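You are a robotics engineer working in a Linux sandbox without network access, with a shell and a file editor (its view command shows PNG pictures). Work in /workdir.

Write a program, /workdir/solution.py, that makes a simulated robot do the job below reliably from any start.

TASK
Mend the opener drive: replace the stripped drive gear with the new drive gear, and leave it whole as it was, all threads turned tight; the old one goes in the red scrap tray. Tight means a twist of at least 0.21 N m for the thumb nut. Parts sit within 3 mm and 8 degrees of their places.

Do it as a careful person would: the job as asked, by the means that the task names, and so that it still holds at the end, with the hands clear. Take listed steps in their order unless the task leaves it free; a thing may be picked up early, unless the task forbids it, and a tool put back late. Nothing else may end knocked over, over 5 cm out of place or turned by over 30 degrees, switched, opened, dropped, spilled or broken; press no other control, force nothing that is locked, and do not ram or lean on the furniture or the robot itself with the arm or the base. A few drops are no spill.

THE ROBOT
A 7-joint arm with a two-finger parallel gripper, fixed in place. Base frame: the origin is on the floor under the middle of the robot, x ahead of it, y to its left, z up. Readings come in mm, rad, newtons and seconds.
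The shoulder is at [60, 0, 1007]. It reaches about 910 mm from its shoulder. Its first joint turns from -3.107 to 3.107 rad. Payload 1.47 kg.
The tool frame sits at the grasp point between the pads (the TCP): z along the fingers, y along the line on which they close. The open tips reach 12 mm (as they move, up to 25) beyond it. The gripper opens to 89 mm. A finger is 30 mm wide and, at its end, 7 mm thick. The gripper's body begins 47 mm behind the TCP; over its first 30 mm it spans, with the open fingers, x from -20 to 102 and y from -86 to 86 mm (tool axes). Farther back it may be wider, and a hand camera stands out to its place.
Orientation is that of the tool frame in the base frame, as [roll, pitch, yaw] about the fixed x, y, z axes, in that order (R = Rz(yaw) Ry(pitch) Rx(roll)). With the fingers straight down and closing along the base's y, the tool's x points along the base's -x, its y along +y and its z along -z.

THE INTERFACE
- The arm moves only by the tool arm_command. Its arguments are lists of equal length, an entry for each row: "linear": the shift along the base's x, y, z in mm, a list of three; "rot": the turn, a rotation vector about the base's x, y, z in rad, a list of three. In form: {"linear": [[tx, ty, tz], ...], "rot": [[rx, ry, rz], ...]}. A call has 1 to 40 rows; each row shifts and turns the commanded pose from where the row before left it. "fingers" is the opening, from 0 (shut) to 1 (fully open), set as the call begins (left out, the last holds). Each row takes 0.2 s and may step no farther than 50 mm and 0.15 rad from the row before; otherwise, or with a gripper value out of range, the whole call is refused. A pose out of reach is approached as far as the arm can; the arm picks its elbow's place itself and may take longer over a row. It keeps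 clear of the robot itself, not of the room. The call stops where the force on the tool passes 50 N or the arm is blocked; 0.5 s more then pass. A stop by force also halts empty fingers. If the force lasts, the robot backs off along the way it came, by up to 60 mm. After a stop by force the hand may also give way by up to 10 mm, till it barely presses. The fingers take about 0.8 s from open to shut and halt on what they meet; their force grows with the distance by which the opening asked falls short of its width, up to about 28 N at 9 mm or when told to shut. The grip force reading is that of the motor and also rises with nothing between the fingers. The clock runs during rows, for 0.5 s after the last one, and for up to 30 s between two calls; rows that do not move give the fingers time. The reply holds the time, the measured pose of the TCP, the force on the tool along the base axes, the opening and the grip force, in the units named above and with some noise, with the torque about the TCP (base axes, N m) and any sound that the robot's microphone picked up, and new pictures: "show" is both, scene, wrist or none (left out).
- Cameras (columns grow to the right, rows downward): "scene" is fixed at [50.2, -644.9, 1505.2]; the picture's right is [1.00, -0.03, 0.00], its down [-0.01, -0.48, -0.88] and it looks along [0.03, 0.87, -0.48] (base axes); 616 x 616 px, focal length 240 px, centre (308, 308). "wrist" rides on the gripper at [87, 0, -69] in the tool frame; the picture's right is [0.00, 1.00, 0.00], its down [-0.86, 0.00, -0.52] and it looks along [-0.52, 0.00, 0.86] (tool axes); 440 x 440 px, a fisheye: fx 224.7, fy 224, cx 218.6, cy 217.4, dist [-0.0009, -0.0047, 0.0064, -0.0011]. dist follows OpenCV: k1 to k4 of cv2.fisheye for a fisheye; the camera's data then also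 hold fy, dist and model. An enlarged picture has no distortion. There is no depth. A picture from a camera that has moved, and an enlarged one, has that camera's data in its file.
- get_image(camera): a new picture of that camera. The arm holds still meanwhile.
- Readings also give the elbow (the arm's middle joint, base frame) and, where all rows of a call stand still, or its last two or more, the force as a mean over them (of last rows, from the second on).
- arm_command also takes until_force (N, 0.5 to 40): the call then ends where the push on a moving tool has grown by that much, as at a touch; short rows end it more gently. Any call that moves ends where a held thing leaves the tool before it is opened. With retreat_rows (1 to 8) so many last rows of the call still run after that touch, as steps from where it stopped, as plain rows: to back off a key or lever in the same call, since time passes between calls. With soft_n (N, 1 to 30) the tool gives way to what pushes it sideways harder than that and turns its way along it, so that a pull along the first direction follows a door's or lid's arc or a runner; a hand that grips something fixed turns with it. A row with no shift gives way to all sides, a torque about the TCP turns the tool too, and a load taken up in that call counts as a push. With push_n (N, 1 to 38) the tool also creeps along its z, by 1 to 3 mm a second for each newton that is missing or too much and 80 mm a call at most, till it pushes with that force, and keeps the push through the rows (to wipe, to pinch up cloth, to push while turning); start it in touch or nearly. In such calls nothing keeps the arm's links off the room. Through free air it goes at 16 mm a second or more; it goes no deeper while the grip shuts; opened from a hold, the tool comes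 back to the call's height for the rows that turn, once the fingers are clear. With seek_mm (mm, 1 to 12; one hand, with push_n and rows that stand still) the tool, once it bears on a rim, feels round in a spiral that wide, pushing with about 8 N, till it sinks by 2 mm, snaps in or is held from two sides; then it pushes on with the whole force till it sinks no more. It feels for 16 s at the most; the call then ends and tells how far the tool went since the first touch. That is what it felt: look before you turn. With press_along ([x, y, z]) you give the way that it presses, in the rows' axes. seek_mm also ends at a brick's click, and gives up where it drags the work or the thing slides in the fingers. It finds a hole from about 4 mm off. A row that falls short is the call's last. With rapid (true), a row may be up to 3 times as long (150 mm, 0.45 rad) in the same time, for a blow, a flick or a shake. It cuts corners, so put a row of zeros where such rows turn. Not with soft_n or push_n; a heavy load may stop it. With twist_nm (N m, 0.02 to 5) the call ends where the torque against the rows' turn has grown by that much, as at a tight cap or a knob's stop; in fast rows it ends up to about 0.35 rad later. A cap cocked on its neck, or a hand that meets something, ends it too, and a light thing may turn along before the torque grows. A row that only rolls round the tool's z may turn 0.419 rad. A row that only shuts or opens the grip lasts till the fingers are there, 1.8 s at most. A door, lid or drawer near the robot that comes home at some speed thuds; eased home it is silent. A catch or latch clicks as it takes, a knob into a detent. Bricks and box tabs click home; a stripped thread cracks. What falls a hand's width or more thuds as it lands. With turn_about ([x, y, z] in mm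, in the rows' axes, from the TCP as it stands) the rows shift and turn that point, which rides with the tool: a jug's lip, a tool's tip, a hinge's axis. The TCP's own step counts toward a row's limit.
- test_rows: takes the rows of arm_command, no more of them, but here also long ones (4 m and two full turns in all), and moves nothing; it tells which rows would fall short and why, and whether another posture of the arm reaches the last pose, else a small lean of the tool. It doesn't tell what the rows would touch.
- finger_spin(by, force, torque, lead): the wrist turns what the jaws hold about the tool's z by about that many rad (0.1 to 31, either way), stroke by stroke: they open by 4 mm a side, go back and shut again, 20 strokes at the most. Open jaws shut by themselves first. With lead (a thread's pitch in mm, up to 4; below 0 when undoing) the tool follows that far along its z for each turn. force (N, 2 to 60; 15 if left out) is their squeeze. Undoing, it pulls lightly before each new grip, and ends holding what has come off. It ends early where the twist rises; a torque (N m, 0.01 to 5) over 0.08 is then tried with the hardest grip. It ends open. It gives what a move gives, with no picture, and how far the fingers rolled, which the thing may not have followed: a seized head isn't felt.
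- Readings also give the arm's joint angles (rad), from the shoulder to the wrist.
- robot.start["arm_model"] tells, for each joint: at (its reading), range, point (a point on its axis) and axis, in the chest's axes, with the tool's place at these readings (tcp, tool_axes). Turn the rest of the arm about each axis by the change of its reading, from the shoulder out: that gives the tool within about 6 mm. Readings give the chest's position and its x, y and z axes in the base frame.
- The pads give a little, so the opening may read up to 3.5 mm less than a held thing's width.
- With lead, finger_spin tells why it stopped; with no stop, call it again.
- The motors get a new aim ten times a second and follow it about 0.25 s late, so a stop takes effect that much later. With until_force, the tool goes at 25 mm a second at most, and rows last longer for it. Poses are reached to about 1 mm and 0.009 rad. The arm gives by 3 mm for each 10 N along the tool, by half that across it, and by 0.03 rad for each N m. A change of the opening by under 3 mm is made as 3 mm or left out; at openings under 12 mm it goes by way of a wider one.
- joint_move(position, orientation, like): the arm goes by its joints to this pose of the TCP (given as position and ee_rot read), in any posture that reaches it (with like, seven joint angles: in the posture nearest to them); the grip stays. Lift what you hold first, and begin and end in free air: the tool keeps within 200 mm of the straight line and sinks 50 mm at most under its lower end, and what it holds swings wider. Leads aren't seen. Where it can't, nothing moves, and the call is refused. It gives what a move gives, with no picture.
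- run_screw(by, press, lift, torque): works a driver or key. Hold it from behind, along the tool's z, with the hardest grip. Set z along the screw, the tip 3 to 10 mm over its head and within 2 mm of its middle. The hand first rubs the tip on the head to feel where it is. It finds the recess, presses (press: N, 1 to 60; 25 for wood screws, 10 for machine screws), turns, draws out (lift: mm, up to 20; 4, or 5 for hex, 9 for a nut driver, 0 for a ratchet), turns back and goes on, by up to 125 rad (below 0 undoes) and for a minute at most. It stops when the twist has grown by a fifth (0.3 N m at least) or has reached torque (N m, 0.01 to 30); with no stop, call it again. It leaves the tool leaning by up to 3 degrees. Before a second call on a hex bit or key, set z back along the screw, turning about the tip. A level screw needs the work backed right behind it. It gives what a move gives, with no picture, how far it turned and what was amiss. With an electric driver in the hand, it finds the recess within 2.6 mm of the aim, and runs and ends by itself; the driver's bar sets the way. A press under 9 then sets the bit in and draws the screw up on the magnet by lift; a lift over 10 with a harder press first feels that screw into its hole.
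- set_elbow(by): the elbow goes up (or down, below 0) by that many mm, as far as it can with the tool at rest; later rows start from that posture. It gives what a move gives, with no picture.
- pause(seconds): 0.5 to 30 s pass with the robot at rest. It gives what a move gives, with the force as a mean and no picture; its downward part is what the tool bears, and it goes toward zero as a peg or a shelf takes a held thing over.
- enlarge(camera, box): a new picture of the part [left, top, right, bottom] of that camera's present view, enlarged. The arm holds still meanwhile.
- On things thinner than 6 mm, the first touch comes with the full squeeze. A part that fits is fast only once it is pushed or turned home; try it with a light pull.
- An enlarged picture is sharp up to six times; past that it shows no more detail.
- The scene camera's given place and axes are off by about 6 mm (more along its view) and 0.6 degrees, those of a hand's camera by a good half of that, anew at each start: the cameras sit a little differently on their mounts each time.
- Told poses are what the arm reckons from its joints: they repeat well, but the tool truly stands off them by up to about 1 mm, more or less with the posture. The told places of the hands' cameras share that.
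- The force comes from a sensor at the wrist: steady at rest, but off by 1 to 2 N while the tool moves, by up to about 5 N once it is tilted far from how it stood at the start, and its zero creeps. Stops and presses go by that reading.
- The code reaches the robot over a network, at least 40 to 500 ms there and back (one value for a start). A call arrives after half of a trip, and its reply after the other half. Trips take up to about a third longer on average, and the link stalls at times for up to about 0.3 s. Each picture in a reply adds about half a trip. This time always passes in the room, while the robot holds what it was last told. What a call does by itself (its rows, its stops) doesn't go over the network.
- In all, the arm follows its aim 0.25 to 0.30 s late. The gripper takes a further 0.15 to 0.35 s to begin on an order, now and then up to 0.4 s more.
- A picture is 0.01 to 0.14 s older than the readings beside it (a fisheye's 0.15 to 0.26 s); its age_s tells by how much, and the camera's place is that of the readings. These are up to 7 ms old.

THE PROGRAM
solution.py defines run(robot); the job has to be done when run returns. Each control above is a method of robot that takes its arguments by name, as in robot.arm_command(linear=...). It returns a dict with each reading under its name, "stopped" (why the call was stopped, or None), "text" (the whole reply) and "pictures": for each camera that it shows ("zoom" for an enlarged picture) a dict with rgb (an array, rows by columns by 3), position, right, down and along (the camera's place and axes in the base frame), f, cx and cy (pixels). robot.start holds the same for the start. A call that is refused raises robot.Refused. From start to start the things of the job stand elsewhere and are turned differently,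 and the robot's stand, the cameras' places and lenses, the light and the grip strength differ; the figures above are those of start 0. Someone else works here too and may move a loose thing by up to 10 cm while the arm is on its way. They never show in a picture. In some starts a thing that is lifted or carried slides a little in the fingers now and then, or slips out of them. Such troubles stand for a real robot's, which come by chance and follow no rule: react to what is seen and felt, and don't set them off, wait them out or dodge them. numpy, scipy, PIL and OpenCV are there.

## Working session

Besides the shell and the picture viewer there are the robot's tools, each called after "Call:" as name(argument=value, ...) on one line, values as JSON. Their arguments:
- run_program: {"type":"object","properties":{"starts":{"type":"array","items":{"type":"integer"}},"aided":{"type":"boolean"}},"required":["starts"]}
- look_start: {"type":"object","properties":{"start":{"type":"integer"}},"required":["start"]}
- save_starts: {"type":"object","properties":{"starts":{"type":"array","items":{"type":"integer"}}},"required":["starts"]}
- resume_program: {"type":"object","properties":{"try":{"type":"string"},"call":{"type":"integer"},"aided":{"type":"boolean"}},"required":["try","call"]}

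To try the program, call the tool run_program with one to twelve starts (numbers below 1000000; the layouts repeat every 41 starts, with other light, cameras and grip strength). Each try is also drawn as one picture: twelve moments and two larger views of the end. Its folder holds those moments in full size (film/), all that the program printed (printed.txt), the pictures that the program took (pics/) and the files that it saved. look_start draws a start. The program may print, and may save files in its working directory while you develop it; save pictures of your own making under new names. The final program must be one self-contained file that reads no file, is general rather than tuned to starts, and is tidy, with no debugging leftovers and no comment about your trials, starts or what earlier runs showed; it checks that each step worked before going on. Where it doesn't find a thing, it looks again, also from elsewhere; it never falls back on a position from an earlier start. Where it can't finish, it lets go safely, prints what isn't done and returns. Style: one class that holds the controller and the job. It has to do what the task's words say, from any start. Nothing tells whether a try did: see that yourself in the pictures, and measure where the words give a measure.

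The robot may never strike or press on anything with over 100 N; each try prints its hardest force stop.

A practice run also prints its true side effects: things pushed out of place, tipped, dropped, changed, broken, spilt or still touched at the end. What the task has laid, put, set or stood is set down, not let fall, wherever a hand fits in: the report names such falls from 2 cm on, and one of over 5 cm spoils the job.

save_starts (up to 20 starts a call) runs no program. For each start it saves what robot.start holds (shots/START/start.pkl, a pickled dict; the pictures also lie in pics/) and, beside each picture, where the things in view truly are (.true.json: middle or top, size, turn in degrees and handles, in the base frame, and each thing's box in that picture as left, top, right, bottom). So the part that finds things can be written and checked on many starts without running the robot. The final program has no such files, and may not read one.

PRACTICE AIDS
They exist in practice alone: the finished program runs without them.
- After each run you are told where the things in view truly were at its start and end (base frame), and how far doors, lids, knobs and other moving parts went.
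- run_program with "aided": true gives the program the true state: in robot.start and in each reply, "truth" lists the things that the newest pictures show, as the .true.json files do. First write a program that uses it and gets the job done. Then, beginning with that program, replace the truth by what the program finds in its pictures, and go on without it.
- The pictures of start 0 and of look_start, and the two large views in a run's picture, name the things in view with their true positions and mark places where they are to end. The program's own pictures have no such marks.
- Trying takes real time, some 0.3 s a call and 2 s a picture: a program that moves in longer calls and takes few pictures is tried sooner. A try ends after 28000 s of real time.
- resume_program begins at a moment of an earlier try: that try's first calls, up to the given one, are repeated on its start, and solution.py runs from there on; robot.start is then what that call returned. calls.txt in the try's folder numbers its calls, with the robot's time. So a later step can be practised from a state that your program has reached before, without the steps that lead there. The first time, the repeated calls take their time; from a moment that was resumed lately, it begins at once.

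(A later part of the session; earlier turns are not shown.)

```bash
cd /workdir; ls; wc main.py solution.py; sed -n 1,420p main.py
```

```text
a.png
aided.py
b.png
common.py
dv.py
m.py
main.py
mech.py
mounts.pkl
ortho.py
pics
runs
shots
show.py
solution.py
start0
t1.py
t10.py
t11.py
t2.py
t3.py
t4.py
t5.py
t6.py
t7.py
t8.py
t9.py
tab.py
v1.py
vis.py
 1073  6847 56931 main.py
  220   827 13593 solution.py
 1293  7674 70524 total
"""Mends the opener drive: takes the stack off the shaft, puts the stripped gear in the scrap tray,
builds the stack up again on the new gear and turns the thumb nut tight.

Lengths are in mm, angles in rad, forces in N and twists in N m. The drive's frame has its origin on
the bench under the shaft, u along the bracket and v away from the robot. The tool's heading is the
bearing in which its camera looks. A thing's foot is the middle of its underside.
"""
from types import SimpleNamespace as Record

import cv2
import numpy as np
from scipy.spatial.transform import Rotation

X, Y, Z = np.eye(3)
TAU = 2 * np.pi

# The arm and the gripper.
SHOULDER = np.array([60.0, 0.0, 1007.0])
ARM_LENGTH, HAND_LENGTH, WRIST_OFFSET = 643.0, 247.0, 76.0
FULL_OPENING = 89.0
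FINGER_PLAY = 12.0      # how much wider than a part the jaws open
WRIST_SWING = 2.0       # how far the last joint is turned to either side in a stroke
FINGERS_DOWN = np.diag([-1.0, 1.0, -1.0])

# The drive; heights count from the bench.
BENCH_HEIGHT = 740.0    # for the first look only; it is measured afterwards
BRACKET_TOP, SHAFT_TIP, CLEAR_HEIGHT, SURVEY_HEIGHT = 95.5, 122.8, 136.0, 265.0
TRAY_FLOOR = 4.0
THREAD_PITCH, THREAD_LENGTH = 1.5, 9.4
TWIST_AIM, TWIST_ENOUGH = 0.30, 0.24


# ---------------------------------------------------------------- geometry

def wrap(angle, period=TAU):
    return (angle + period / 2) % period - period / 2


def turned(vector):
    """The rotation matrix of a rotation vector (or of many)."""
    return Rotation.from_rotvec(vector).as_matrix()


def turn_between(start, end):
    return Rotation.from_matrix(end @ start.T).as_rotvec()


def level(bearing):
    """The level unit vector at a bearing (or at many)."""
    return np.stack([np.cos(bearing), np.sin(bearing), np.zeros_like(bearing)], -1)


def bearing_of(vector):
    return np.arctan2(vector[1], vector[0])


def tilt_of(axes):
    return np.arccos(min(axes[2, 2], 1.0))


def span(half, step):
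    return np.arange(-half, half + step / 2, step)


def grid(*axes):
    return np.stack(np.meshgrid(*axes, indexing='ij'), -1).reshape(-1, len(axes))


def tool_axes(heading, pitch=0.0, roll=0.0):
    """The tool pointing down; pitch leans the fingers toward the heading."""
    return Rotation.from_euler('ZYX', [heading, -pitch, roll]).as_matrix() @ FINGERS_DOWN


def tip_reach(opening):
    """How far the finger tips stand out beyond the TCP at an opening."""
    return np.interp(opening, [0, 18, 30, 44, 60, 76, 89], [24.1, 25.2, 24.7, 23.4, 21.1, 16.9, 12.4])


def in_reach(tcp, tool):
    """Whether the arm reaches this pose (or these places of the TCP)."""
    arm = tcp - HAND_LENGTH * tool[:, 2] - SHOULDER
    along = arm @ tool[:, 2]
    return np.hypot(np.sqrt((arm ** 2).sum(-1) - along ** 2) - WRIST_OFFSET, along) < ARM_LENGTH


def wrist_angle(tcp, heading):
    """About where the last joint stands at this place (or these places) and heading."""
    return wrap(np.arctan2(tcp[..., 1] - SHOULDER[1], tcp[..., 0] - SHOULDER[0]) - heading - TAU / 2)


def hand_clearance(tcps, tool, opening, obstacles):
    """For each place of the TCP, how far the gripper and its camera stay from the obstacles' points."""
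    x, y, z = np.moveaxis((obstacles - tcps[:, None]) @ tool, -1, 0)
    y, jaw, tip = np.abs(y), opening / 2, tip_reach(opening)
    blocks = [(-15, 15, jaw - FINGER_PLAY / 2, jaw + 7, tip), (-15, 15, jaw, jaw + 14, tip - 10),
              (-16, 16, jaw, jaw + 30, -12), (-20, 20, jaw, jaw + 42, -30), (-35, 102, -80, 80, -47)]
    return np.min([np.max([back - x, x - front, inner - y, y - outer, z - end], 0).min(1)
                   for back, front, inner, outer, end in blocks], 0)


# ---------------------------------------------------------------- shapes
# An outline is a row of edge points with outward normals, in its thing's frame. It shows in a colour
# channel as a step of about the given size (outside less inside), read gap mm to either side of it.
# Where a wall under it faces the camera, the edge that shows is the foot of that wall.

def outline(points, normals, channel, step, gap, wall=0.0, signed=True):
    return Record(points=points, normals=normals, channel=channel, step=step, gap=gap, wall=wall, signed=signed)


def ring(radius, z, count=12):
    return level((np.arange(count) + 0.5) * TAU / count) * radius + Z * z


def circle(radius, z, channel, step, gap, count=24, x=0.0, **more):
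    return outline(ring(radius, z, count) + X * x, ring(1, 0, count), channel, step, gap, **more)


def toothed(radius, depth, teeth, z, channel, step, **more):
    angle = np.arange(4 * teeth) * TAU / (4 * teeth)
    normals = level(angle) + level(angle + TAU / 4) * (np.sin(teeth * angle) * depth * teeth / radius)[:, None]
    points = level(angle) * (radius + depth * np.cos(teeth * angle))[:, None] + Z * z
    return outline(points, normals / np.linalg.norm(normals, axis=1, keepdims=True), channel, step, 0.45, **more)


def oblong(length, width, z, channel, step, gap, pitch, **more):
    sides = ((X, length, width), (-X, length, width), (Y, width, length), (-Y, width, length))
    points, normals = zip(*[(normal * out / 2 + np.cross(Z, normal) * s + Z * z, normal) for normal, out, along in sides
                            for s in span(pitch * ((along / 2 - 4) // pitch), pitch)])
    return outline(np.array(points), np.array(normals), channel, step, gap, **more)


def slab(length, width, z, pitch=8):
    """Points that cover a level rectangle."""
    return grid(*[np.linspace(-side / 2, side / 2, int(side / pitch) + 2) for side in (length, width)], [z])


def drive_gear(label, rim, tints):
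    return Record(
        label=label, height=36, radius=34, width=28, tips=24, seat=46.5, teeth=32, period=TAU / 2, stride=2.5,
        body=np.vstack([ring(34, 22, 32), ring(22, 22, 16), ring(14, 36), [Z * 36]]), tints=tints,
        rough=[circle(6.75, 36, 'light', 0.3, 2.5), circle(6.75, 36, 'light', 0.3, 1.5), rim],
        exact=[circle(6.7, 36.2, 'light', 0.15, 0.6, 60), toothed(32.45, -1.67, 32, 22, 'light', -0.1)])


# Each part: its size, the width at which it is gripped, the finger tips' height over its foot, its seat on
# the drive, the turn after which it looks the same, the step of a search for it, points on its upper side,
# its colours (channel, points, value, tolerance), and outlines for finding it and for measuring it.
BRACKET_ARMS = grid((-40, -30, 30, 40), (-9, 9), [0])
SHAPES = {
    'nut': Record(
        label='thumb nut', height=12, radius=15, width=30, tips=2, seat=112.5, teeth=24, period=TAU / 24, stride=2,
        body=np.vstack([ring(15, 12, 16), [Z * 12]]), tints=[('warm', ring(10, 12), -0.03, 0.17)],
        rough=[circle(5.8, 12, 'light', 0.25, 2), circle(14.7, 11.5, 'light', 0.08, 2, signed=False)],
        exact=[circle(5.45, 11.1, 'light', 0.15, 0.6, 30), toothed(14.3, 0.3, 24, 11.3, 'light', -0.1, wall=1.55),
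               circle(12.95, 12, 'light', -0.1, 0.3, 60)]),
    'limit': Record(
        label='limit gear', height=16, radius=16, width=32, tips=2.5, seat=96.5, teeth=16, period=TAU / 16, stride=2,
        body=np.vstack([ring(16, 16, 16), [Z * 16]]), tints=[('warm', ring(10, 16), -0.03, 0.17)],
        rough=[circle(7, 16, 'light', 0.1, 2.5), circle(14.8, 16, 'light', 0.4, 3, wall=16)],
        exact=[circle(6.72, 15.6, 'light', 0.08, 0.6, 60), toothed(14.4, 1.23, 16, 15.6, 'light', 0.1, signed=False)]),
    'bracket': Record(
        label='shaft bracket', height=10, radius=65, width=36, tips=1.5, seat=85.5, teeth=0, period=TAU / 2, stride=4,
        body=slab(126, 36, 10), tints=[('warm', BRACKET_ARMS + Z * 10, -0.45, 0.28)],
        rough=[oblong(126, 36, 10, 'warm', 0.2, 6, 9, wall=10), oblong(126, 36, 10, 'warm', 0.2, 3, 9, wall=10)],
        exact=[oblong(126, 36, 10, 'warm', 0.1, 0.8, 2, wall=10), circle(11.75, 10, 'light', 0.1, 0.6, 40, signed=False),
               circle(4.25, 10, 'light', 0.1, 0.6, x=-50, signed=False), circle(4.25, 10, 'light', 0.1, 0.6, x=50, signed=False)]),
    'bush': Record(
        label='bronze bushing', height=14, radius=14, width=22, tips=4.3, seat=82.5, teeth=0, period=TAU / 16, stride=1.5,
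        body=np.vstack([ring(14, 3, 16), ring(11, 14)]),
        tints=[('warm', ring(8.4, 14), 0.55, 0.27), ('red', ring(8.4, 14), 0.2, 0.17)],
        rough=[circle(6.75, 14, 'light', 0.2, 1.6), circle(10.3, 14, 'light', 0.1, 1.6, signed=False)],
        exact=[circle(6.75, 14, 'light', 0.15, 0.6, 60), circle(9.9, 14, 'light', -0.1, 0.5, 60)]),
    'old': drive_gear('stripped drive gear', circle(32, 22, 'red', 0.06, 4.5, signed=False),
                      [('warm', ring(27, 22), 0.36, 0.22), ('red', ring(27, 22), 0.1, 0.13)]),
    'new': drive_gear('new drive gear', circle(32, 22, 'light', -0.1, 4.5), [('warm', ring(27, 22), 0.0, 0.17)]),
    'tray': Record(
        label='scrap tray', height=30, radius=90, teeth=0, period=TAU / 4, stride=5,
        body=np.vstack([oblong(side, side, 30, None, 0, 0, 6).points for side in (130, 122)] + [slab(110, 110, TRAY_FLOOR, 14)]),
        tints=[('red', ring(52, TRAY_FLOOR), 0.55, 0.3)],
        rough=[oblong(130, 130, 30, 'red', -0.2, 9, 14, wall=30), oblong(130, 130, 30, 'red', -0.2, 5, 14, wall=30)]),
}
STACK = ('nut', 'limit', 'bracket', 'bush', 'old')
DRIVE = Record(
    height=BRACKET_TOP, radius=100, period=TAU / 2, stride=4, tints=[('warm', BRACKET_ARMS + Z * BRACKET_TOP, -0.45, 0.28)],
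    body=np.vstack([slab(160, 120, 18, 10), slab(126, 92, 40, 12), ring(6, SHAFT_TIP, 6)]
                   + [ring(7, 85, 6) + X * u for u in (-50, 50)] + [[[u, 0, 102]] for u in (-50, 50)]),
    rough=[oblong(126, 36, BRACKET_TOP, 'warm', 0.2, 6, 9, wall=10), oblong(160, 120, 18, 'warm', -0.15, 8, 14, wall=18)],
    exact=[oblong(125.9, 35.9, BRACKET_TOP, 'warm', 0.1, 0.8, 2, wall=10), circle(4.1, SHAFT_TIP, 'light', -0.25, 0.6, 72)])


# ---------------------------------------------------------------- pictures

def project(view, points):
    """The pixels at which points of the base frame show."""
    x, y, z = np.moveaxis((points - view.eye) @ view.axes, -1, 0)
    lens = view.lens
    if lens.get('model') == 'fisheye':
        r = np.hypot(x, y) + 1e-9
        t = np.arctan2(r, z)
        scale = t * np.polyval([*lens['dist'][::-1], 1], t * t) / r
    else:
        scale = 1 / np.maximum(z, 1e-3)
    return np.stack([lens['cx'] + lens['f'] * scale * x, lens['cy'] + lens.get('fy', lens['f']) * scale * y], -1)


def remount(view, mount):
    """Corrects the told place of a camera by a shift and a turn in the tool's axes."""
    lens = view.lens
    view.eye = lens['position'] + view.tool @ mount[:3]
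    view.axes = turned(view.tool @ mount[3:]) @ np.array([lens['right'], lens['down'], lens['along']]).T
    return view


def make_view(picture, tcp, tool, mount, opening=None):
    """A picture as three channels whose steps hardly depend on the light. Given the opening, the gripper
    is blanked out."""
    view = remount(Record(lens=picture, tcp=tcp, tool=tool), mount)
    rgb = cv2.GaussianBlur(picture['rgb'].astype(np.float32), (0, 0), 0.8)
    if opening is not None:
        mask = np.zeros(rgb.shape[:2], np.uint8)
        jaw, tip = opening / 2 + 1, tip_reach(opening)
        finger = [(jaw, tip), (jaw + 9, tip), (jaw + 22, -10), (72, -36), (jaw, -47)]
        solids = [np.array([(x, side * y, z) for x in (-15, 16) for y, z in finger]) for side in (-1, 1)]
        for corners in solids + [grid((-25, 35), span(100, 25), (-44, -75))]:
            cv2.fillConvexPoly(mask, cv2.convexHull(project(view, corners @ tool.T + tcp).astype(np.int32)), 1)
        if picture.get('model') == 'fisheye':
            rows, columns = np.indices(mask.shape)
            mask[np.hypot(columns - picture['cx'], rows - picture['cy']) > 1.05 * picture['f']] = 1
        rgb[mask > 0] = np.nan
    r, g, b = np.moveaxis(rgb, -1, 0)
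    view.channels = {'light': np.log((r + g + b) / 3 + 15), 'warm': (r - b) / (r + b + 20), 'red': (r - g) / (r + g + 20)}
    return view


def read(view, channel, pixels):
    """The channel's values at these pixels; NaN where the picture shows nothing."""
    flat = pixels.reshape(-1, 2).astype(np.float32)
    rows = np.resize(flat, (len(flat) // 1024 + 1, 1024, 2))
    values = cv2.remap(view.channels[channel], rows, None, cv2.INTER_LINEAR, borderValue=np.nan)
    return values.ravel()[:len(flat)].reshape(pixels.shape[:-1])


def placed(points, foot, axes):
    """A thing's points in the base frame, for one pose or many."""
    return points @ np.swapaxes(axes, -1, -2) + foot[..., None, :]


def placed_outline(view, line, foot, axes):
    points, normals = placed(line.points, foot, axes), line.normals @ np.swapaxes(axes, -1, -2)
    if line.wall:
        facing = ((view.eye - points) * normals).sum(-1, keepdims=True) > 0
        points = points - facing * line.wall * axes[..., None, :, 2]
    return points, normals


def seen_mean(values):
    """The mean over the last axis; it counts for less where under half of the values are seen."""
    return np.nansum(values, -1) / np.maximum(np.isfinite(values).sum(-1), values.shape[-1] / 2)


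def likeness(view, lines, feet, axes, tints=()):
    """How well the outlines and colours show at each of many poses, from 0 to 1."""
    scores = []
    for line in lines:
        points, normals = placed_outline(view, line, feet, axes)
        inner, outer = (read(view, line.channel, project(view, points + side * line.gap * normals)) for side in (-1, 1))
        rise = np.tanh((outer - inner) / line.step)
        scores.append(seen_mean(rise if line.signed else np.abs(rise)))
    score = np.prod(np.clip(scores, 0, 1), 0) ** (1 / len(lines))
    for channel, points, value, tolerance in tints:
        off = (read(view, channel, project(view, placed(points, feet, axes))) - value) / tolerance
        score = score * seen_mean(1 / (1 + off ** 6))
    return score


def search(view, shape, centre, half):
    """The likeliest places of a shape that stands level at the centre's height, within half of it."""
    feet = centre + grid(span(half, shape.stride), span(half, shape.stride), [0])
    for channel, points, value, tolerance in shape.tints:
        probes = points[::len(points) // 4]
        off = np.abs(read(view, channel, project(view, feet[:, None] + probes)) - value)
        feet = feet[(off < 1.3 * tolerance).sum(1) >= (1 if shape.radius > 40 else 3)]
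    if not len(feet):
        return []
    yaws = np.arange(0, shape.period, 0.1) if shape.radius > 40 else [0.0]
    scores = np.array([likeness(view, shape.rough, feet, turned(Z * yaw), shape.tints) for yaw in yaws])
    best, places = scores.max(0), []
    while len(places) < 3 and best.max() > 0:
        k = np.argmax(best)
        places.append(Record(score=best[k], foot=feet[k], axes=turned(Z * yaws[np.argmax(scores[:, k])])))
        best[np.linalg.norm(feet - feet[k], axis=1) < shape.radius] = 0
    return places


def find_edges(view, line, foot, axes, reach):
    """Looks for an outline's edge up to reach mm to both sides of it. Gives the points (in the thing's
    frame) whose edge shows, the edge's pixels, its normals in mm per pixel and how many points are in view."""
    points, normals = placed_outline(view, line, foot, axes)
    pixels = project(view, points)
    along = project(view, points + 0.1 * np.cross(axes[:, 2], normals)) - pixels
    across = along[:, ::-1] * [1, -1] / (np.linalg.norm(along, axis=1, keepdims=True) + 1e-12)
    across *= np.sign((across * (project(view, points + 0.1 * normals) - pixels)).sum(1, keepdims=True))
    size = np.linalg.norm(points - view.eye, axis=1).mean() / view.lens['f']
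    half = np.ceil(max(reach / size, 1.5))
    offsets = span(half + 2, 0.5)
    profile = read(view, line.channel, pixels[:, None] + offsets[:, None] * across[:, None])
    rise = (profile[:, 6:] - profile[:, :-6]) / line.step
    visible = np.isfinite(rise).all(1)
    rise, offsets = np.nan_to_num(rise if line.signed else np.abs(rise)), offsets[3:-3]
    best = np.argmax((rise * np.exp(-0.5 * (offsets / half) ** 2))[:, 1:-1], 1) + 1
    before, peak, after = (rise[np.arange(len(best)), best + k] for k in (-1, 0, 1))
    shift = offsets[best] + 0.25 * np.clip((before - after) / np.minimum(before - 2 * peak + after, -1e-9), -2, 2)
    good = visible & (peak > 0.4) & (peak >= before) & (peak >= after)
    return Record(view=view, points=((points - foot) @ axes)[good], pixels=(pixels + shift[:, None] * across)[good],
                  across=across[good] * size, visible=visible.sum())


def misfits(found, foot, axes):
    """How far, in mm, the found edges lie from where this pose would put them."""
    return np.concatenate([((project(edges.view, placed(edges.points, foot, axes)) - edges.pixels) * edges.across).sum(1)
                           for edges in found])


def adjust(errors_of, values, guess, slack, scale):
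    """Least squares that pays little heed to errors over scale and holds the values within slack of the guess."""
    for _ in range(8):
        errors = errors_of(values)
        slopes = np.stack([(errors_of(values + step) - errors) * 1e3 for step in np.diag(slack) * 1e-3])
        weighted = slopes * 4 / (1 + (errors / scale) ** 2)
        pull = weighted @ errors + (values - guess) / slack
        values = values - slack * np.linalg.solve(weighted @ slopes.T + np.eye(len(values)), pull)
    return values


def moved(shape, place, values):
    """The pose after a shift of the part's top, a tilt about it and a turn about the part's own axis."""
    axes = turned(values[..., 3:5] @ [X, Y]) @ place.axes @ turned(values[..., 5:] * Z)
    return place.foot + values[..., :3] + (place.axes[:, 2] - axes[..., 2]) * shape.height, axes


def fit_part(view, shape, pose_of, guess, slack):
    """Fits a part's edges. pose_of(values) gives its foot and axes, the last value being its turn about its
    own axis. Gives the pose, with the share of the edges that fit it as its score."""
    def refit(values, lines, reach, centre, room):
        found = [find_edges(view, line, *pose_of(values), reach) for line in lines]
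        return found, adjust(lambda trial: misfits(found, *pose_of(trial)), values, centre, room, reach / 3)

    values, reaches = np.array(guess, float), (1.2 * shape.stride, 0.6 * shape.stride, 0.8, 0.6)
    if shape.teeth:
        for reach in reaches[:3]:
            _, values = refit(values, shape.exact[:1], reach, values, 0.04 * slack)
        foot, axes = pose_of(values)
        turns = span(0.5, 1 / 12) * TAU / shape.teeth
        values[-1] += turns[np.argmax(likeness(view, shape.exact[1:2], foot, axes @ turned(np.outer(turns, Z))))]
        reaches = (1.0, 0.7, 0.5)
    for reach in reaches:
        found, values = refit(values, shape.exact, reach, np.append(guess[:-1], values[-1]), slack)
    foot, axes = pose_of(values)
    expected = max(sum(edges.visible for edges in found), 0.4 * sum(len(line.points) for line in shape.exact))
    return Record(foot=foot, axes=axes, score=(np.abs(misfits(found, foot, axes)) < 0.3).sum() / expected)


def best_fit(view, shape, pose_of, tried, slack, lines):
    """The best of the fits that start from the expected pose and from the likeliest of the tried ones."""
    scores = likeness(view, lines, *pose_of(tried))
    starts = [np.zeros(6)]
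    for _ in range(5):
        starts.append(tried[np.argmax(scores)])
        scores[(np.abs(tried - starts[-1]) < [3, 3, 3, 0.1, 0.1, 0.1]).all(1)] = 0
    return max((fit_part(view, shape, pose_of, start, np.array(slack)) for start in starts), key=lambda fit: fit.score)


def along_slot(view, place):
    """A drive gear's axes with x along the dark line that marks its slot; that lies between two teeth."""
    turns = np.arange(16) * TAU / 32
    line = grid(np.r_[-22:-15, 16:23], [0], [21])
    left, middle, right = (read(view, 'light', project(view, placed(line + Y * y, place.foot, place.axes @ turned(np.outer(turns, Z)))))
                           for y in (-2.5, 0, 2.5))
    return place.axes @ turned(Z * turns[np.argmax(np.nansum(np.clip(np.minimum(left, right) - middle, 0, 0.5), 1))])


class Mechanic:
    """Drives the arm, keeps track of where the parts are, and does the job.

    InterruptedError means that a part left the fingers, RuntimeError that the job can't go on."""

    def __init__(self, robot):
        self.robot, self.reply = robot, robot.start
        self.aim, self.aim_tool = self.tcp, self.tool   # the commanded pose
        self.at_rest = True
        self.mount = np.zeros(6)                        # the measured error of the hand camera's told place
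        self.origin, self.bearing = np.zeros(3), 0.0    # the drive's frame
        self.places = {}                                # foot and axes of each thing that is not in the hand
        self.mounted = set()                            # the parts that are on the shaft
        self.held, self.hold = None, None               # the part in the hand, and its pose in the tool frame
        self.taken = []                                 # points where something unknown was in the way

    # ------------------------------------------------------------ the arm

    @property
    def tcp(self):
        return np.array(self.reply['position'])

    @property
    def tool(self):
        return Rotation.from_euler('xyz', self.reply['ee_rot']).as_matrix()

    @property
    def force(self):
        return np.array(self.reply['force'])

    @property
    def wrist(self):
        return self.reply['joint angles'][6]

    def at(self, u, v, height):
        """A point of the drive's frame in the base frame."""
        return self.origin + turned(Z * self.bearing) @ [u, v, height]

    def angles(self, tool):
```

```bash
cd /workdir; sed -n 420,760p main.py
```

```text
    def angles(self, tool):
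        """Heading, pitch and roll, the heading within the half turns to either side of the wrist's middle."""
        heading, pitch, roll = Rotation.from_matrix(tool @ FINGERS_DOWN).as_euler('ZYX')
        middle = self.bearing - TAU / 4
        return np.array([middle + wrap(heading - middle), -pitch, roll])

    def send(self, shifts, turns, **options):
        """Runs rows and keeps track of the commanded pose. Tells whether they were stopped."""
        self.reply = self.robot.arm_command(linear=np.array(shifts).tolist(), rot=np.array(turns).tolist(), **options)
        self.at_rest = False
        stop, total = self.reply['stopped'] or '', np.sum(shifts, 0)
        if "row's line" in stop:
            self.aim = self.aim + total * ((self.tcp - self.aim) @ total) / max(total @ total, 1e-9)
        elif stop or 'out of reach' in self.reply['text']:
            self.aim, self.aim_tool = self.tcp, self.tool
        else:
            self.aim = self.aim + total
            for turn in turns:
                self.aim_tool = turned(turn) @ self.aim_tool
        if self.held and ('left the tool' in stop or self.reply['grip_width'] < SHAPES[self.held].width - 8):
            raise InterruptedError
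        return bool(stop)

    def glide(self, tcp, tool, step, **options):
        """Moves straight to a pose, drawing in where the way leaves the arm's reach. Tells whether it was stopped."""
        start, end = np.append(self.aim, self.angles(self.aim_tool)), np.append(tcp, self.angles(tool))
        count = int(max(np.linalg.norm((end - start)[:3]) / step, np.linalg.norm((end - start)[3:]) / 0.13)) + 1
        points, tools = [self.aim], [self.aim_tool]
        for pose in np.linspace(start, end, count + 1)[1:]:
            point, axes = pose[:3], tool_axes(*pose[3:])
            while not in_reach(point, axes):
                point = point - level(bearing_of(point - SHOULDER))
            points.append(point)
            tools.append(axes)
        shifts, turns = np.diff(points, axis=0), [turn_between(*pair) for pair in zip(tools, tools[1:])]
        return any(self.send(shifts[k:k + 40], turns[k:k + 40], **options) for k in range(0, count, 40))

    def settle(self):
        """In free air, brings the tracked command back near the measured pose. Tells whether it had strayed."""
        shift, turn = self.aim - self.tcp, turn_between(self.tool, self.aim_tool)
        self.aim, self.aim_tool = self.tcp + np.clip(shift, -0.6, 0.6), turned(np.clip(turn, -0.006, 0.006)) @ self.tool
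        return np.abs(shift).max() > 0.9 or np.abs(turn).max() > 0.009

    def go(self, tcp, tool=None, step=25, **options):
        """Moves to a pose in free air. With until_force, tells whether it touched something on the way."""
        tool = self.aim_tool if tool is None else tool
        for _ in range(2):
            if self.glide(tcp, tool, step, **options):
                if 'until_force' not in options:
                    raise RuntimeError('the arm ran into something')
                return True
            if not self.settle():
                break
        return False

    def shift(self, by, wait=0):
        """A short move from the commanded pose, for a hand that is under load."""
        self.send([by] + [0 * Z] * wait, [0 * Z] * (wait + 1))

    def feel(self, height, force, step=2):
        """Moves up or down by that much. Tells whether it was stopped by that force."""
        return self.glide(self.aim + Z * height, self.aim_tool, step, until_force=force)

    def roll(self, angle, rise=0.0, step=0.3, wait=0, **options):
        """Turns the upright hand about its own axis, counterclockwise from above. Tells whether it was stopped."""
        count = int(abs(angle) / step) + 1
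        return self.send([Z * rise / count] * count + [0 * Z] * wait,
                         [-self.aim_tool[:, 2] * angle / count] * count + [0 * Z] * wait, **options)

    def swing(self, angle, rise=0.0, **options):
        """Turns the hand about the shaft, however it leans. Tells whether it was stopped."""
        count = int(abs(angle) / 0.14) + 1
        arms = turned(np.outer(np.linspace(0, angle, count + 1), Z)) @ (self.aim - self.origin)
        return self.send(np.diff(arms, axis=0) + Z * rise / count, [Z * angle / count] * count, **options)

    def travel_height(self):
        """The TCP's height at which the fingers and what they hold pass over the drive."""
        return self.origin[2] + CLEAR_HEIGHT + max(self.hold.foot[2] if self.held else 0, 27)

    def rise(self, step=12):
        if self.aim[2] < self.travel_height() - 2:
            self.go(np.append(self.aim[:2], self.travel_height()), step=step)

    def travel(self, tcp, tool, **options):
        """Goes up if need be, and across to the pose or to above it."""
        self.rise()
        self.go(np.append(tcp[:2], max(tcp[2], self.travel_height())), tool, 20 if self.held else 30, **options)

    def open_jaws(self, opening):
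        self.held = None
        self.send([0 * Z], [0 * Z], fingers=opening / FULL_OPENING)

    def close_jaws(self, name):
        """Grips; tells whether the jaws stopped at the part's width."""
        self.send([0 * Z], [0 * Z], fingers=0.0)
        return -4.5 < self.reply['grip_width'] - SHAPES[name].width < 2.5

    def pause(self, seconds=0.5):
        self.reply, self.at_rest = self.robot.pause(seconds=seconds), True

    # ------------------------------------------------------------ seeing

    def look(self, point=None, radius=0.0):
        """A picture of the hand's camera; given a point, enlarged to show that far round it."""
        if not self.at_rest:
            self.pause()
        if point is None:
            picture = self.robot.get_image(camera='wrist')['pictures']['wrist']
        else:
            start = self.robot.start
            start_tool = Rotation.from_euler('xyz', start['ee_rot']).as_matrix()
            camera = remount(Record(lens=start['pictures']['wrist'], tool=start_tool), self.mount)
            point_then = start['position'] + start_tool @ self.tool.T @ (point - self.tcp)
            size = camera.lens['rgb'].shape[0]
            half = int(np.clip(camera.lens['f'] * np.arctan(radius / np.linalg.norm(point_then - camera.eye)), size / 12 + 1, size / 3))
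            x, y = np.clip(project(camera, point_then), half, size - half).astype(int).tolist()
            picture = self.robot.enlarge(camera='wrist', box=[x - half, y - half, x + half, y + half])['pictures']['zoom']
        return make_view(picture, self.tcp, self.tool, self.mount, self.reply['grip_width'])

    def jump(self, tcp, heading):
        """Goes by the joints to a pose high over the bench, with the elbow up and the wrist unwound."""
        tool = tool_axes(heading)
        while not in_reach(tcp, tool):
            tcp = tcp - level(bearing_of(tcp - SHOULDER))
        posture = [bearing_of(tcp - SHOULDER), 0.3, 0, 1.4, 0, 1.4, wrist_angle(tcp, heading)]
        try:
            self.reply = self.robot.joint_move(position=tcp.tolist(), like=[float(angle) for angle in posture],
                                               orientation=Rotation.from_matrix(tool).as_euler('xyz').tolist())
            self.aim, self.aim_tool, self.at_rest = tcp, tool, False
            self.settle()
        except self.robot.Refused:
            self.go(tcp, tool)

    def drive_in(self, views, least):
        """Takes the drive's frame from the view that shows the drive best; tells whether one does."""
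        found = [place for view in views for place in search(view, DRIVE, SHOULDER * [1, 1, 0] + Z * BENCH_HEIGHT, 760)
                 if np.linalg.norm((place.foot - SHOULDER)[:2]) < 780]
        place = max(found, key=lambda place: place.score, default=None)
        if place is None or place.score < least:
            return False
        square = bearing_of(place.foot - SHOULDER) - TAU / 4
        self.origin, self.bearing = place.foot, square + wrap(bearing_of(place.axes[:, 0]) - square, TAU / 2)
        return True

    def find_drive(self):
        """Finds the drive in the first pictures or by looking round, and measures it."""
        pictures = self.robot.start['pictures']
        views = [make_view(pictures['scene'], self.tcp, self.tool, self.mount),
                 make_view(pictures['wrist'], self.tcp, self.tool, self.mount, self.reply['grip_width'])]
        ahead = bearing_of(self.tcp - SHOULDER)
        for turn in (None, 0.0, -0.7, 0.7, -1.4, 1.4):
            if turn is not None:
                self.bearing = ahead + turn - TAU / 4
                self.jump(SHOULDER + level(ahead + turn) * 450 + Z * 120, self.bearing)
                views = [self.look()]
            if self.drive_in(views, 0.35):
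                self.jump(self.at(0, -60, SURVEY_HEIGHT + 20), self.bearing)
                if self.drive_in([self.look()], 0.45) and self.calibrate():
                    self.mounted = set(STACK)
                    self.places = {name: self.seat(name) for name in STACK}
                    return
        raise RuntimeError('the drive was not found')

    def calibrate(self):
        """Looks at the drive from all round, and fits its frame together with the error of the camera's mount."""
        views = []
        for u, v, height, turn, pitch, roll in (
                (0, -60, 265, 0, 0, 0), (0, 0, 220, 0, 0, 0), (0, 0, 162, 0, 0, 0), (-30, 0, 185, 0, 0.35, 0),
                (30, 0, 195, 0, -0.35, 0), (0, -30, 195, -1.6, 0, 0.3), (0, 0, 162, -1.6, 0, 0),
                (30, 0, 195, -1.6, 0, -0.3), (0, 0, 162, -3.14, 0, 0), (0, -40, 220, -3.14, 0, 0)):
            self.go(self.at(u, v, height), tool_axes(self.bearing + turn, pitch, roll), fingers=1.0)
            views.append(self.look(self.at(0, 0, 105), 68))

        def errors_of(trial):
            for view in views:
                remount(view, trial[:6])
            return misfits(found, trial[6:9], turned(Z * trial[9]))

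        values = guess = np.r_[np.zeros(6), self.origin, self.bearing]
        slack = np.array([4, 4, 4, 0.01, 0.01, 0.01, 10, 10, 10, 0.1])
        for reach, lines in ((9, 1), (4, 1), (1.5, 1), (1, 2), (0.7, 2)):
            found = [find_edges(remount(view, values[:6]), line, values[6:9], turned(Z * values[9]), reach)
                     for view in views for line in DRIVE.exact[:lines]]
            values = adjust(errors_of, values, guess, slack, reach / 3)
        if (np.abs(errors_of(values)) < 0.4).sum() < 0.4 * max(sum(edges.visible for edges in found), 1000):
            self.go(self.at(0, -60, SURVEY_HEIGHT), tool_axes(self.bearing))
            return False
        self.mount, self.origin, self.bearing = values[:6], values[6:9], values[9]
        return True

    def seat(self, name):
        return Record(foot=self.at(0, 0, SHAPES[name].seat), axes=turned(Z * self.bearing))

    def inspect(self, name, place):
        """Measures a loose part near where it seems to be, in an enlarged picture. None if it isn't there."""
        shape = SHAPES[name]
        top = place.foot + place.axes[:, 2] * shape.height
        view = self.look(top - Z * shape.height / 3, shape.radius + 14)
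        ray = (top - view.eye) / (top - view.eye)[2]
        sideways, tilts = span(3 * shape.stride, shape.stride), span(0.3, 0.15)
        tried = grid(sideways, sideways, span(16, 8), tilts, tilts, [0])
        tried[:, :3] = tried[:, :3] * [1, 1, 0] + tried[:, 2:3] * ray
        fit = best_fit(view, shape, lambda values: moved(shape, place, values), tried, [6, 6, 8, 0.2, 0.2, 0.3], shape.rough)
        if fit.score < 0.42 or likeness(view, shape.rough, fit.foot, fit.axes, shape.tints) < 0.4:
            return None
        drop = self.origin[2] - fit.foot[2]
        if abs(drop) < 3 and tilt_of(fit.axes) < 0.06:
            flat = Record(foot=fit.foot + drop * ray, axes=turned(Z * bearing_of(fit.axes[:, 0])))
            fit = fit_part(view, shape, lambda values: moved(shape, flat, values), np.zeros(6), np.array([6, 6, 0.4, 1e-3, 1e-3, 0.3]))
        if name in ('old', 'new'):
            fit.axes = along_slot(view, fit)
        return fit if fit.foot[2] > self.origin[2] - 6 else None

    def sight(self, name, centre, half, heights=(0,)):
        """Searches the bench round a point from where the hand is. Notes the thing's place; tells whether it was found."""
        shape, last = SHAPES[name], self.places.get(name)
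        centre = np.append(centre[:2], self.origin[2])
        view = self.look(centre, half) if half < 200 else self.look()
        found = search(view, shape, centre, half)
        for height in heights[1:]:
            found += search(view, shape, self.at(0, 0, height), 90)
        for place in sorted(found, key=lambda place: -place.score)[:4]:
            if place.score > (0.6 if name == 'tray' else 0.4):
                place = place if name == 'tray' else self.inspect(name, place)
                if place is not None:
                    self.note(name, place, last)
                    return True
        return False

    def note(self, name, place, last):
        """Notes a thing's place, turned by its symmetry to be as near as can be to how it last stood."""
        if last is not None:
            turn = bearing_of(last.axes[:, 0]) - bearing_of(place.axes[:, 0])
            round_part = name == 'bush'
            place.axes = place.axes @ turned(Z * (turn if round_part else turn - wrap(turn, SHAPES[name].period)))
        self.places[name] = place

    def locate(self, name, fallen=False):
        """Finds a loose thing: where it was last, or else anywhere round the drive."""
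        heights = (0, 30, 65, 100) if fallen else (0,)
        if name in self.places:
            foot = self.places[name].foot
            opening = FULL_OPENING if name == 'tray' else SHAPES[name].width + FINGER_PLAY
            self.travel(np.append(foot[:2], self.origin[2] + (230 if name == 'tray' else 0)), tool_axes(self.bearing),
                        fingers=opening / FULL_OPENING)
            if self.sight(name, foot, 150 if name == 'tray' else 110, heights):
                return
        for u, v, turn in ((100, -60, -3.14), (0, -60, 0), (-140, -70, -3.14), (0, 30, -1.57), (140, 20, -3.14),
                           (-100, -130, -1.57), (180, -110, 0), (-200, 0, 0)):
            self.travel(self.at(u, v, SURVEY_HEIGHT), tool_axes(self.bearing + turn), fingers=1.0)
            if self.sight(name, self.tcp, 300, heights):
                return
        raise RuntimeError(f'the {SHAPES[name].label} was not found')

    def notice_moves(self):
        """Takes a picture and notes the loose things that it plainly shows elsewhere. Tells whether there are any."""
        view, moves = self.look(), False
        for name, last in list(self.places.items()):
            if name not in self.mounted and name != 'old':
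                found = search(view, SHAPES[name], np.append(last.foot[:2], self.origin[2]), 120)
                stayed = any(place.score > 0.45 and np.linalg.norm(place.foot - last.foot) < 10 for place in found)
                if found and found[0].score > (0.65 if name == 'tray' else 0.82) and not stayed:
                    self.note(name, found[0], last)
                    moves = True
        return moves

    def on_shaft(self, name):
        """Looks for a part on the shaft, at its seat or higher. Gives its place, or None."""
        shape, seat = SHAPES[name], self.seat(name)
        self.travel(self.origin, tool_axes(self.bearing), fingers=1.0)
        view = self.look(self.at(0, 0, (shape.seat + SHAFT_TIP) / 2 + 5), shape.radius + 12 + (SHAFT_TIP - shape.seat) / 4)
        tilts = span(0.1, 0.1)
        tried = grid([0], [0], np.arange(-2, SHAFT_TIP + 2 - shape.seat), tilts, tilts, [0])
        fit = best_fit(view, shape, lambda values: moved(shape, seat, values), tried, [0.4, 0.4, 5, 0.03, 0.03, 0.3], shape.rough + shape.exact[:1])
        return fit if fit.score > 0.3 and np.linalg.norm((fit.foot - self.origin)[:2]) < 3 else None

    def measure_hold(self):
        """Measures how the part sits between the fingers. Tells whether it could be made out."""
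        shape, hold = SHAPES[self.held], self.hold
        view = self.look(self.tcp + self.tool @ (hold.foot + hold.axes[:, 2] * shape.height / 2), min(shape.radius + 13, 50))

        def pose_of(values):
            foot, axes = moved(shape, hold, values)
            return view.tcp + foot @ view.tool.T, view.tool @ axes

        tried = grid(span(10, 1), [-hold.foot[1]], np.arange(-4, 11, 2), [0], span(0.42, 0.07), [0])
        slack = [8, 1, 8, 0.02, 0.3, 0.3 if shape.teeth else 0.02]
        fit = best_fit(view, shape, pose_of, tried, slack, shape.rough + shape.exact[:1])
        if fit.score > 0.42:
            self.hold = Record(foot=view.tool.T @ (fit.foot - view.tcp), axes=view.tool.T @ fit.axes)
        return fit.score > 0.42

    # ------------------------------------------------------------ planning

    def obstacles(self, without, above):
        """Points on the upper sides of all that is known to stand higher than that."""
        bodies = [placed(SHAPES[name].body, place.foot, place.axes) for name, place in self.places.items() if name != without]
        points = np.vstack(bodies + self.taken + [placed(DRIVE.body, self.origin, turned(Z * self.bearing))])
        return points[points[:, 2] > above + 1.5]

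    def awkwardness(self, tcps, heading, tool, opening, obstacles):
        """What speaks against each of these poses: little room, reach, the wrist's turn, a camera at the bench's back."""
        room = hand_clearance(tcps, tool, opening, obstacles)
        back = (tcps + tool[:, 0] * 100 - self.origin) @ level(self.bearing + TAU / 4)
        lifted = tcps * [1, 1, 0] + Z * (self.origin[2] + CLEAR_HEIGHT + 35)
        possible = in_reach(tcps, tool) & in_reach(lifted, tool) & (np.abs(wrist_angle(tcps, heading)) < 2.25)
        return np.maximum(10 - room, 0) + 4 * np.maximum(3 - room, 0) + 0.08 * np.maximum(back - 90, 0) + 1000 * ~possible

    def grasp(self, name, place, heading, lean):
        """The tool's pose that grips a part."""
        shape, up = SHAPES[name], place.axes[:, 2]
        tool = turned(np.cross(Z, up)) @ tool_axes(heading, lean)
        tips = place.foot + up * (shape.tips + 15 * abs(np.sin(lean)))
        return tips - tool[:, 2] * tip_reach(shape.width), tool

    def plan_grasp(self, name):
        """The heading and lean with which a loose part is best gripped."""
        shape, place = SHAPES[name], self.places[name]
        yaw, obstacles, options = bearing_of(place.axes[:, 0]), self.obstacles(name, place.foot[2]), []
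        liked = self.bearing if name in ('old', 'new', 'nut') else yaw
        for heading in liked + np.arange(0, TAU, TAU / 2 if name == 'bracket' else TAU / 32):
            for lean in (0.0, -0.15, 0.15, -0.28, 0.28, -0.4, 0.4):
                tcp, tool = self.grasp(name, place, heading, lean)
                cost = self.awkwardness(tcp[None], heading, tool, shape.width + FINGER_PLAY, obstacles)[0]
                options.append((cost + 60 * abs(lean) + abs(wrap(heading - liked)), heading, lean))
        cost, heading, lean = min(options)
        if cost > 1000:
            raise RuntimeError(f'the {shape.label} lies out of reach')
        return heading, lean

    def hold_pitch(self):
        """The tool's pitch at which the held part is level."""
        return np.arctan(self.hold.axes[0, 2] / self.hold.axes[2, 2])

    def carrying(self, foot, heading, lean=0.0):
        """The tool's pose that puts the held part's foot there (or at each of many places), level but for the lean."""
        tool = tool_axes(heading, self.hold_pitch() + lean)
        return foot - tool @ self.hold.foot, tool

    def crowding(self, name, feet, heading, obstacles):
        """What speaks against a part's standing at each of these places: its neighbours and its distance from the drive."""
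```

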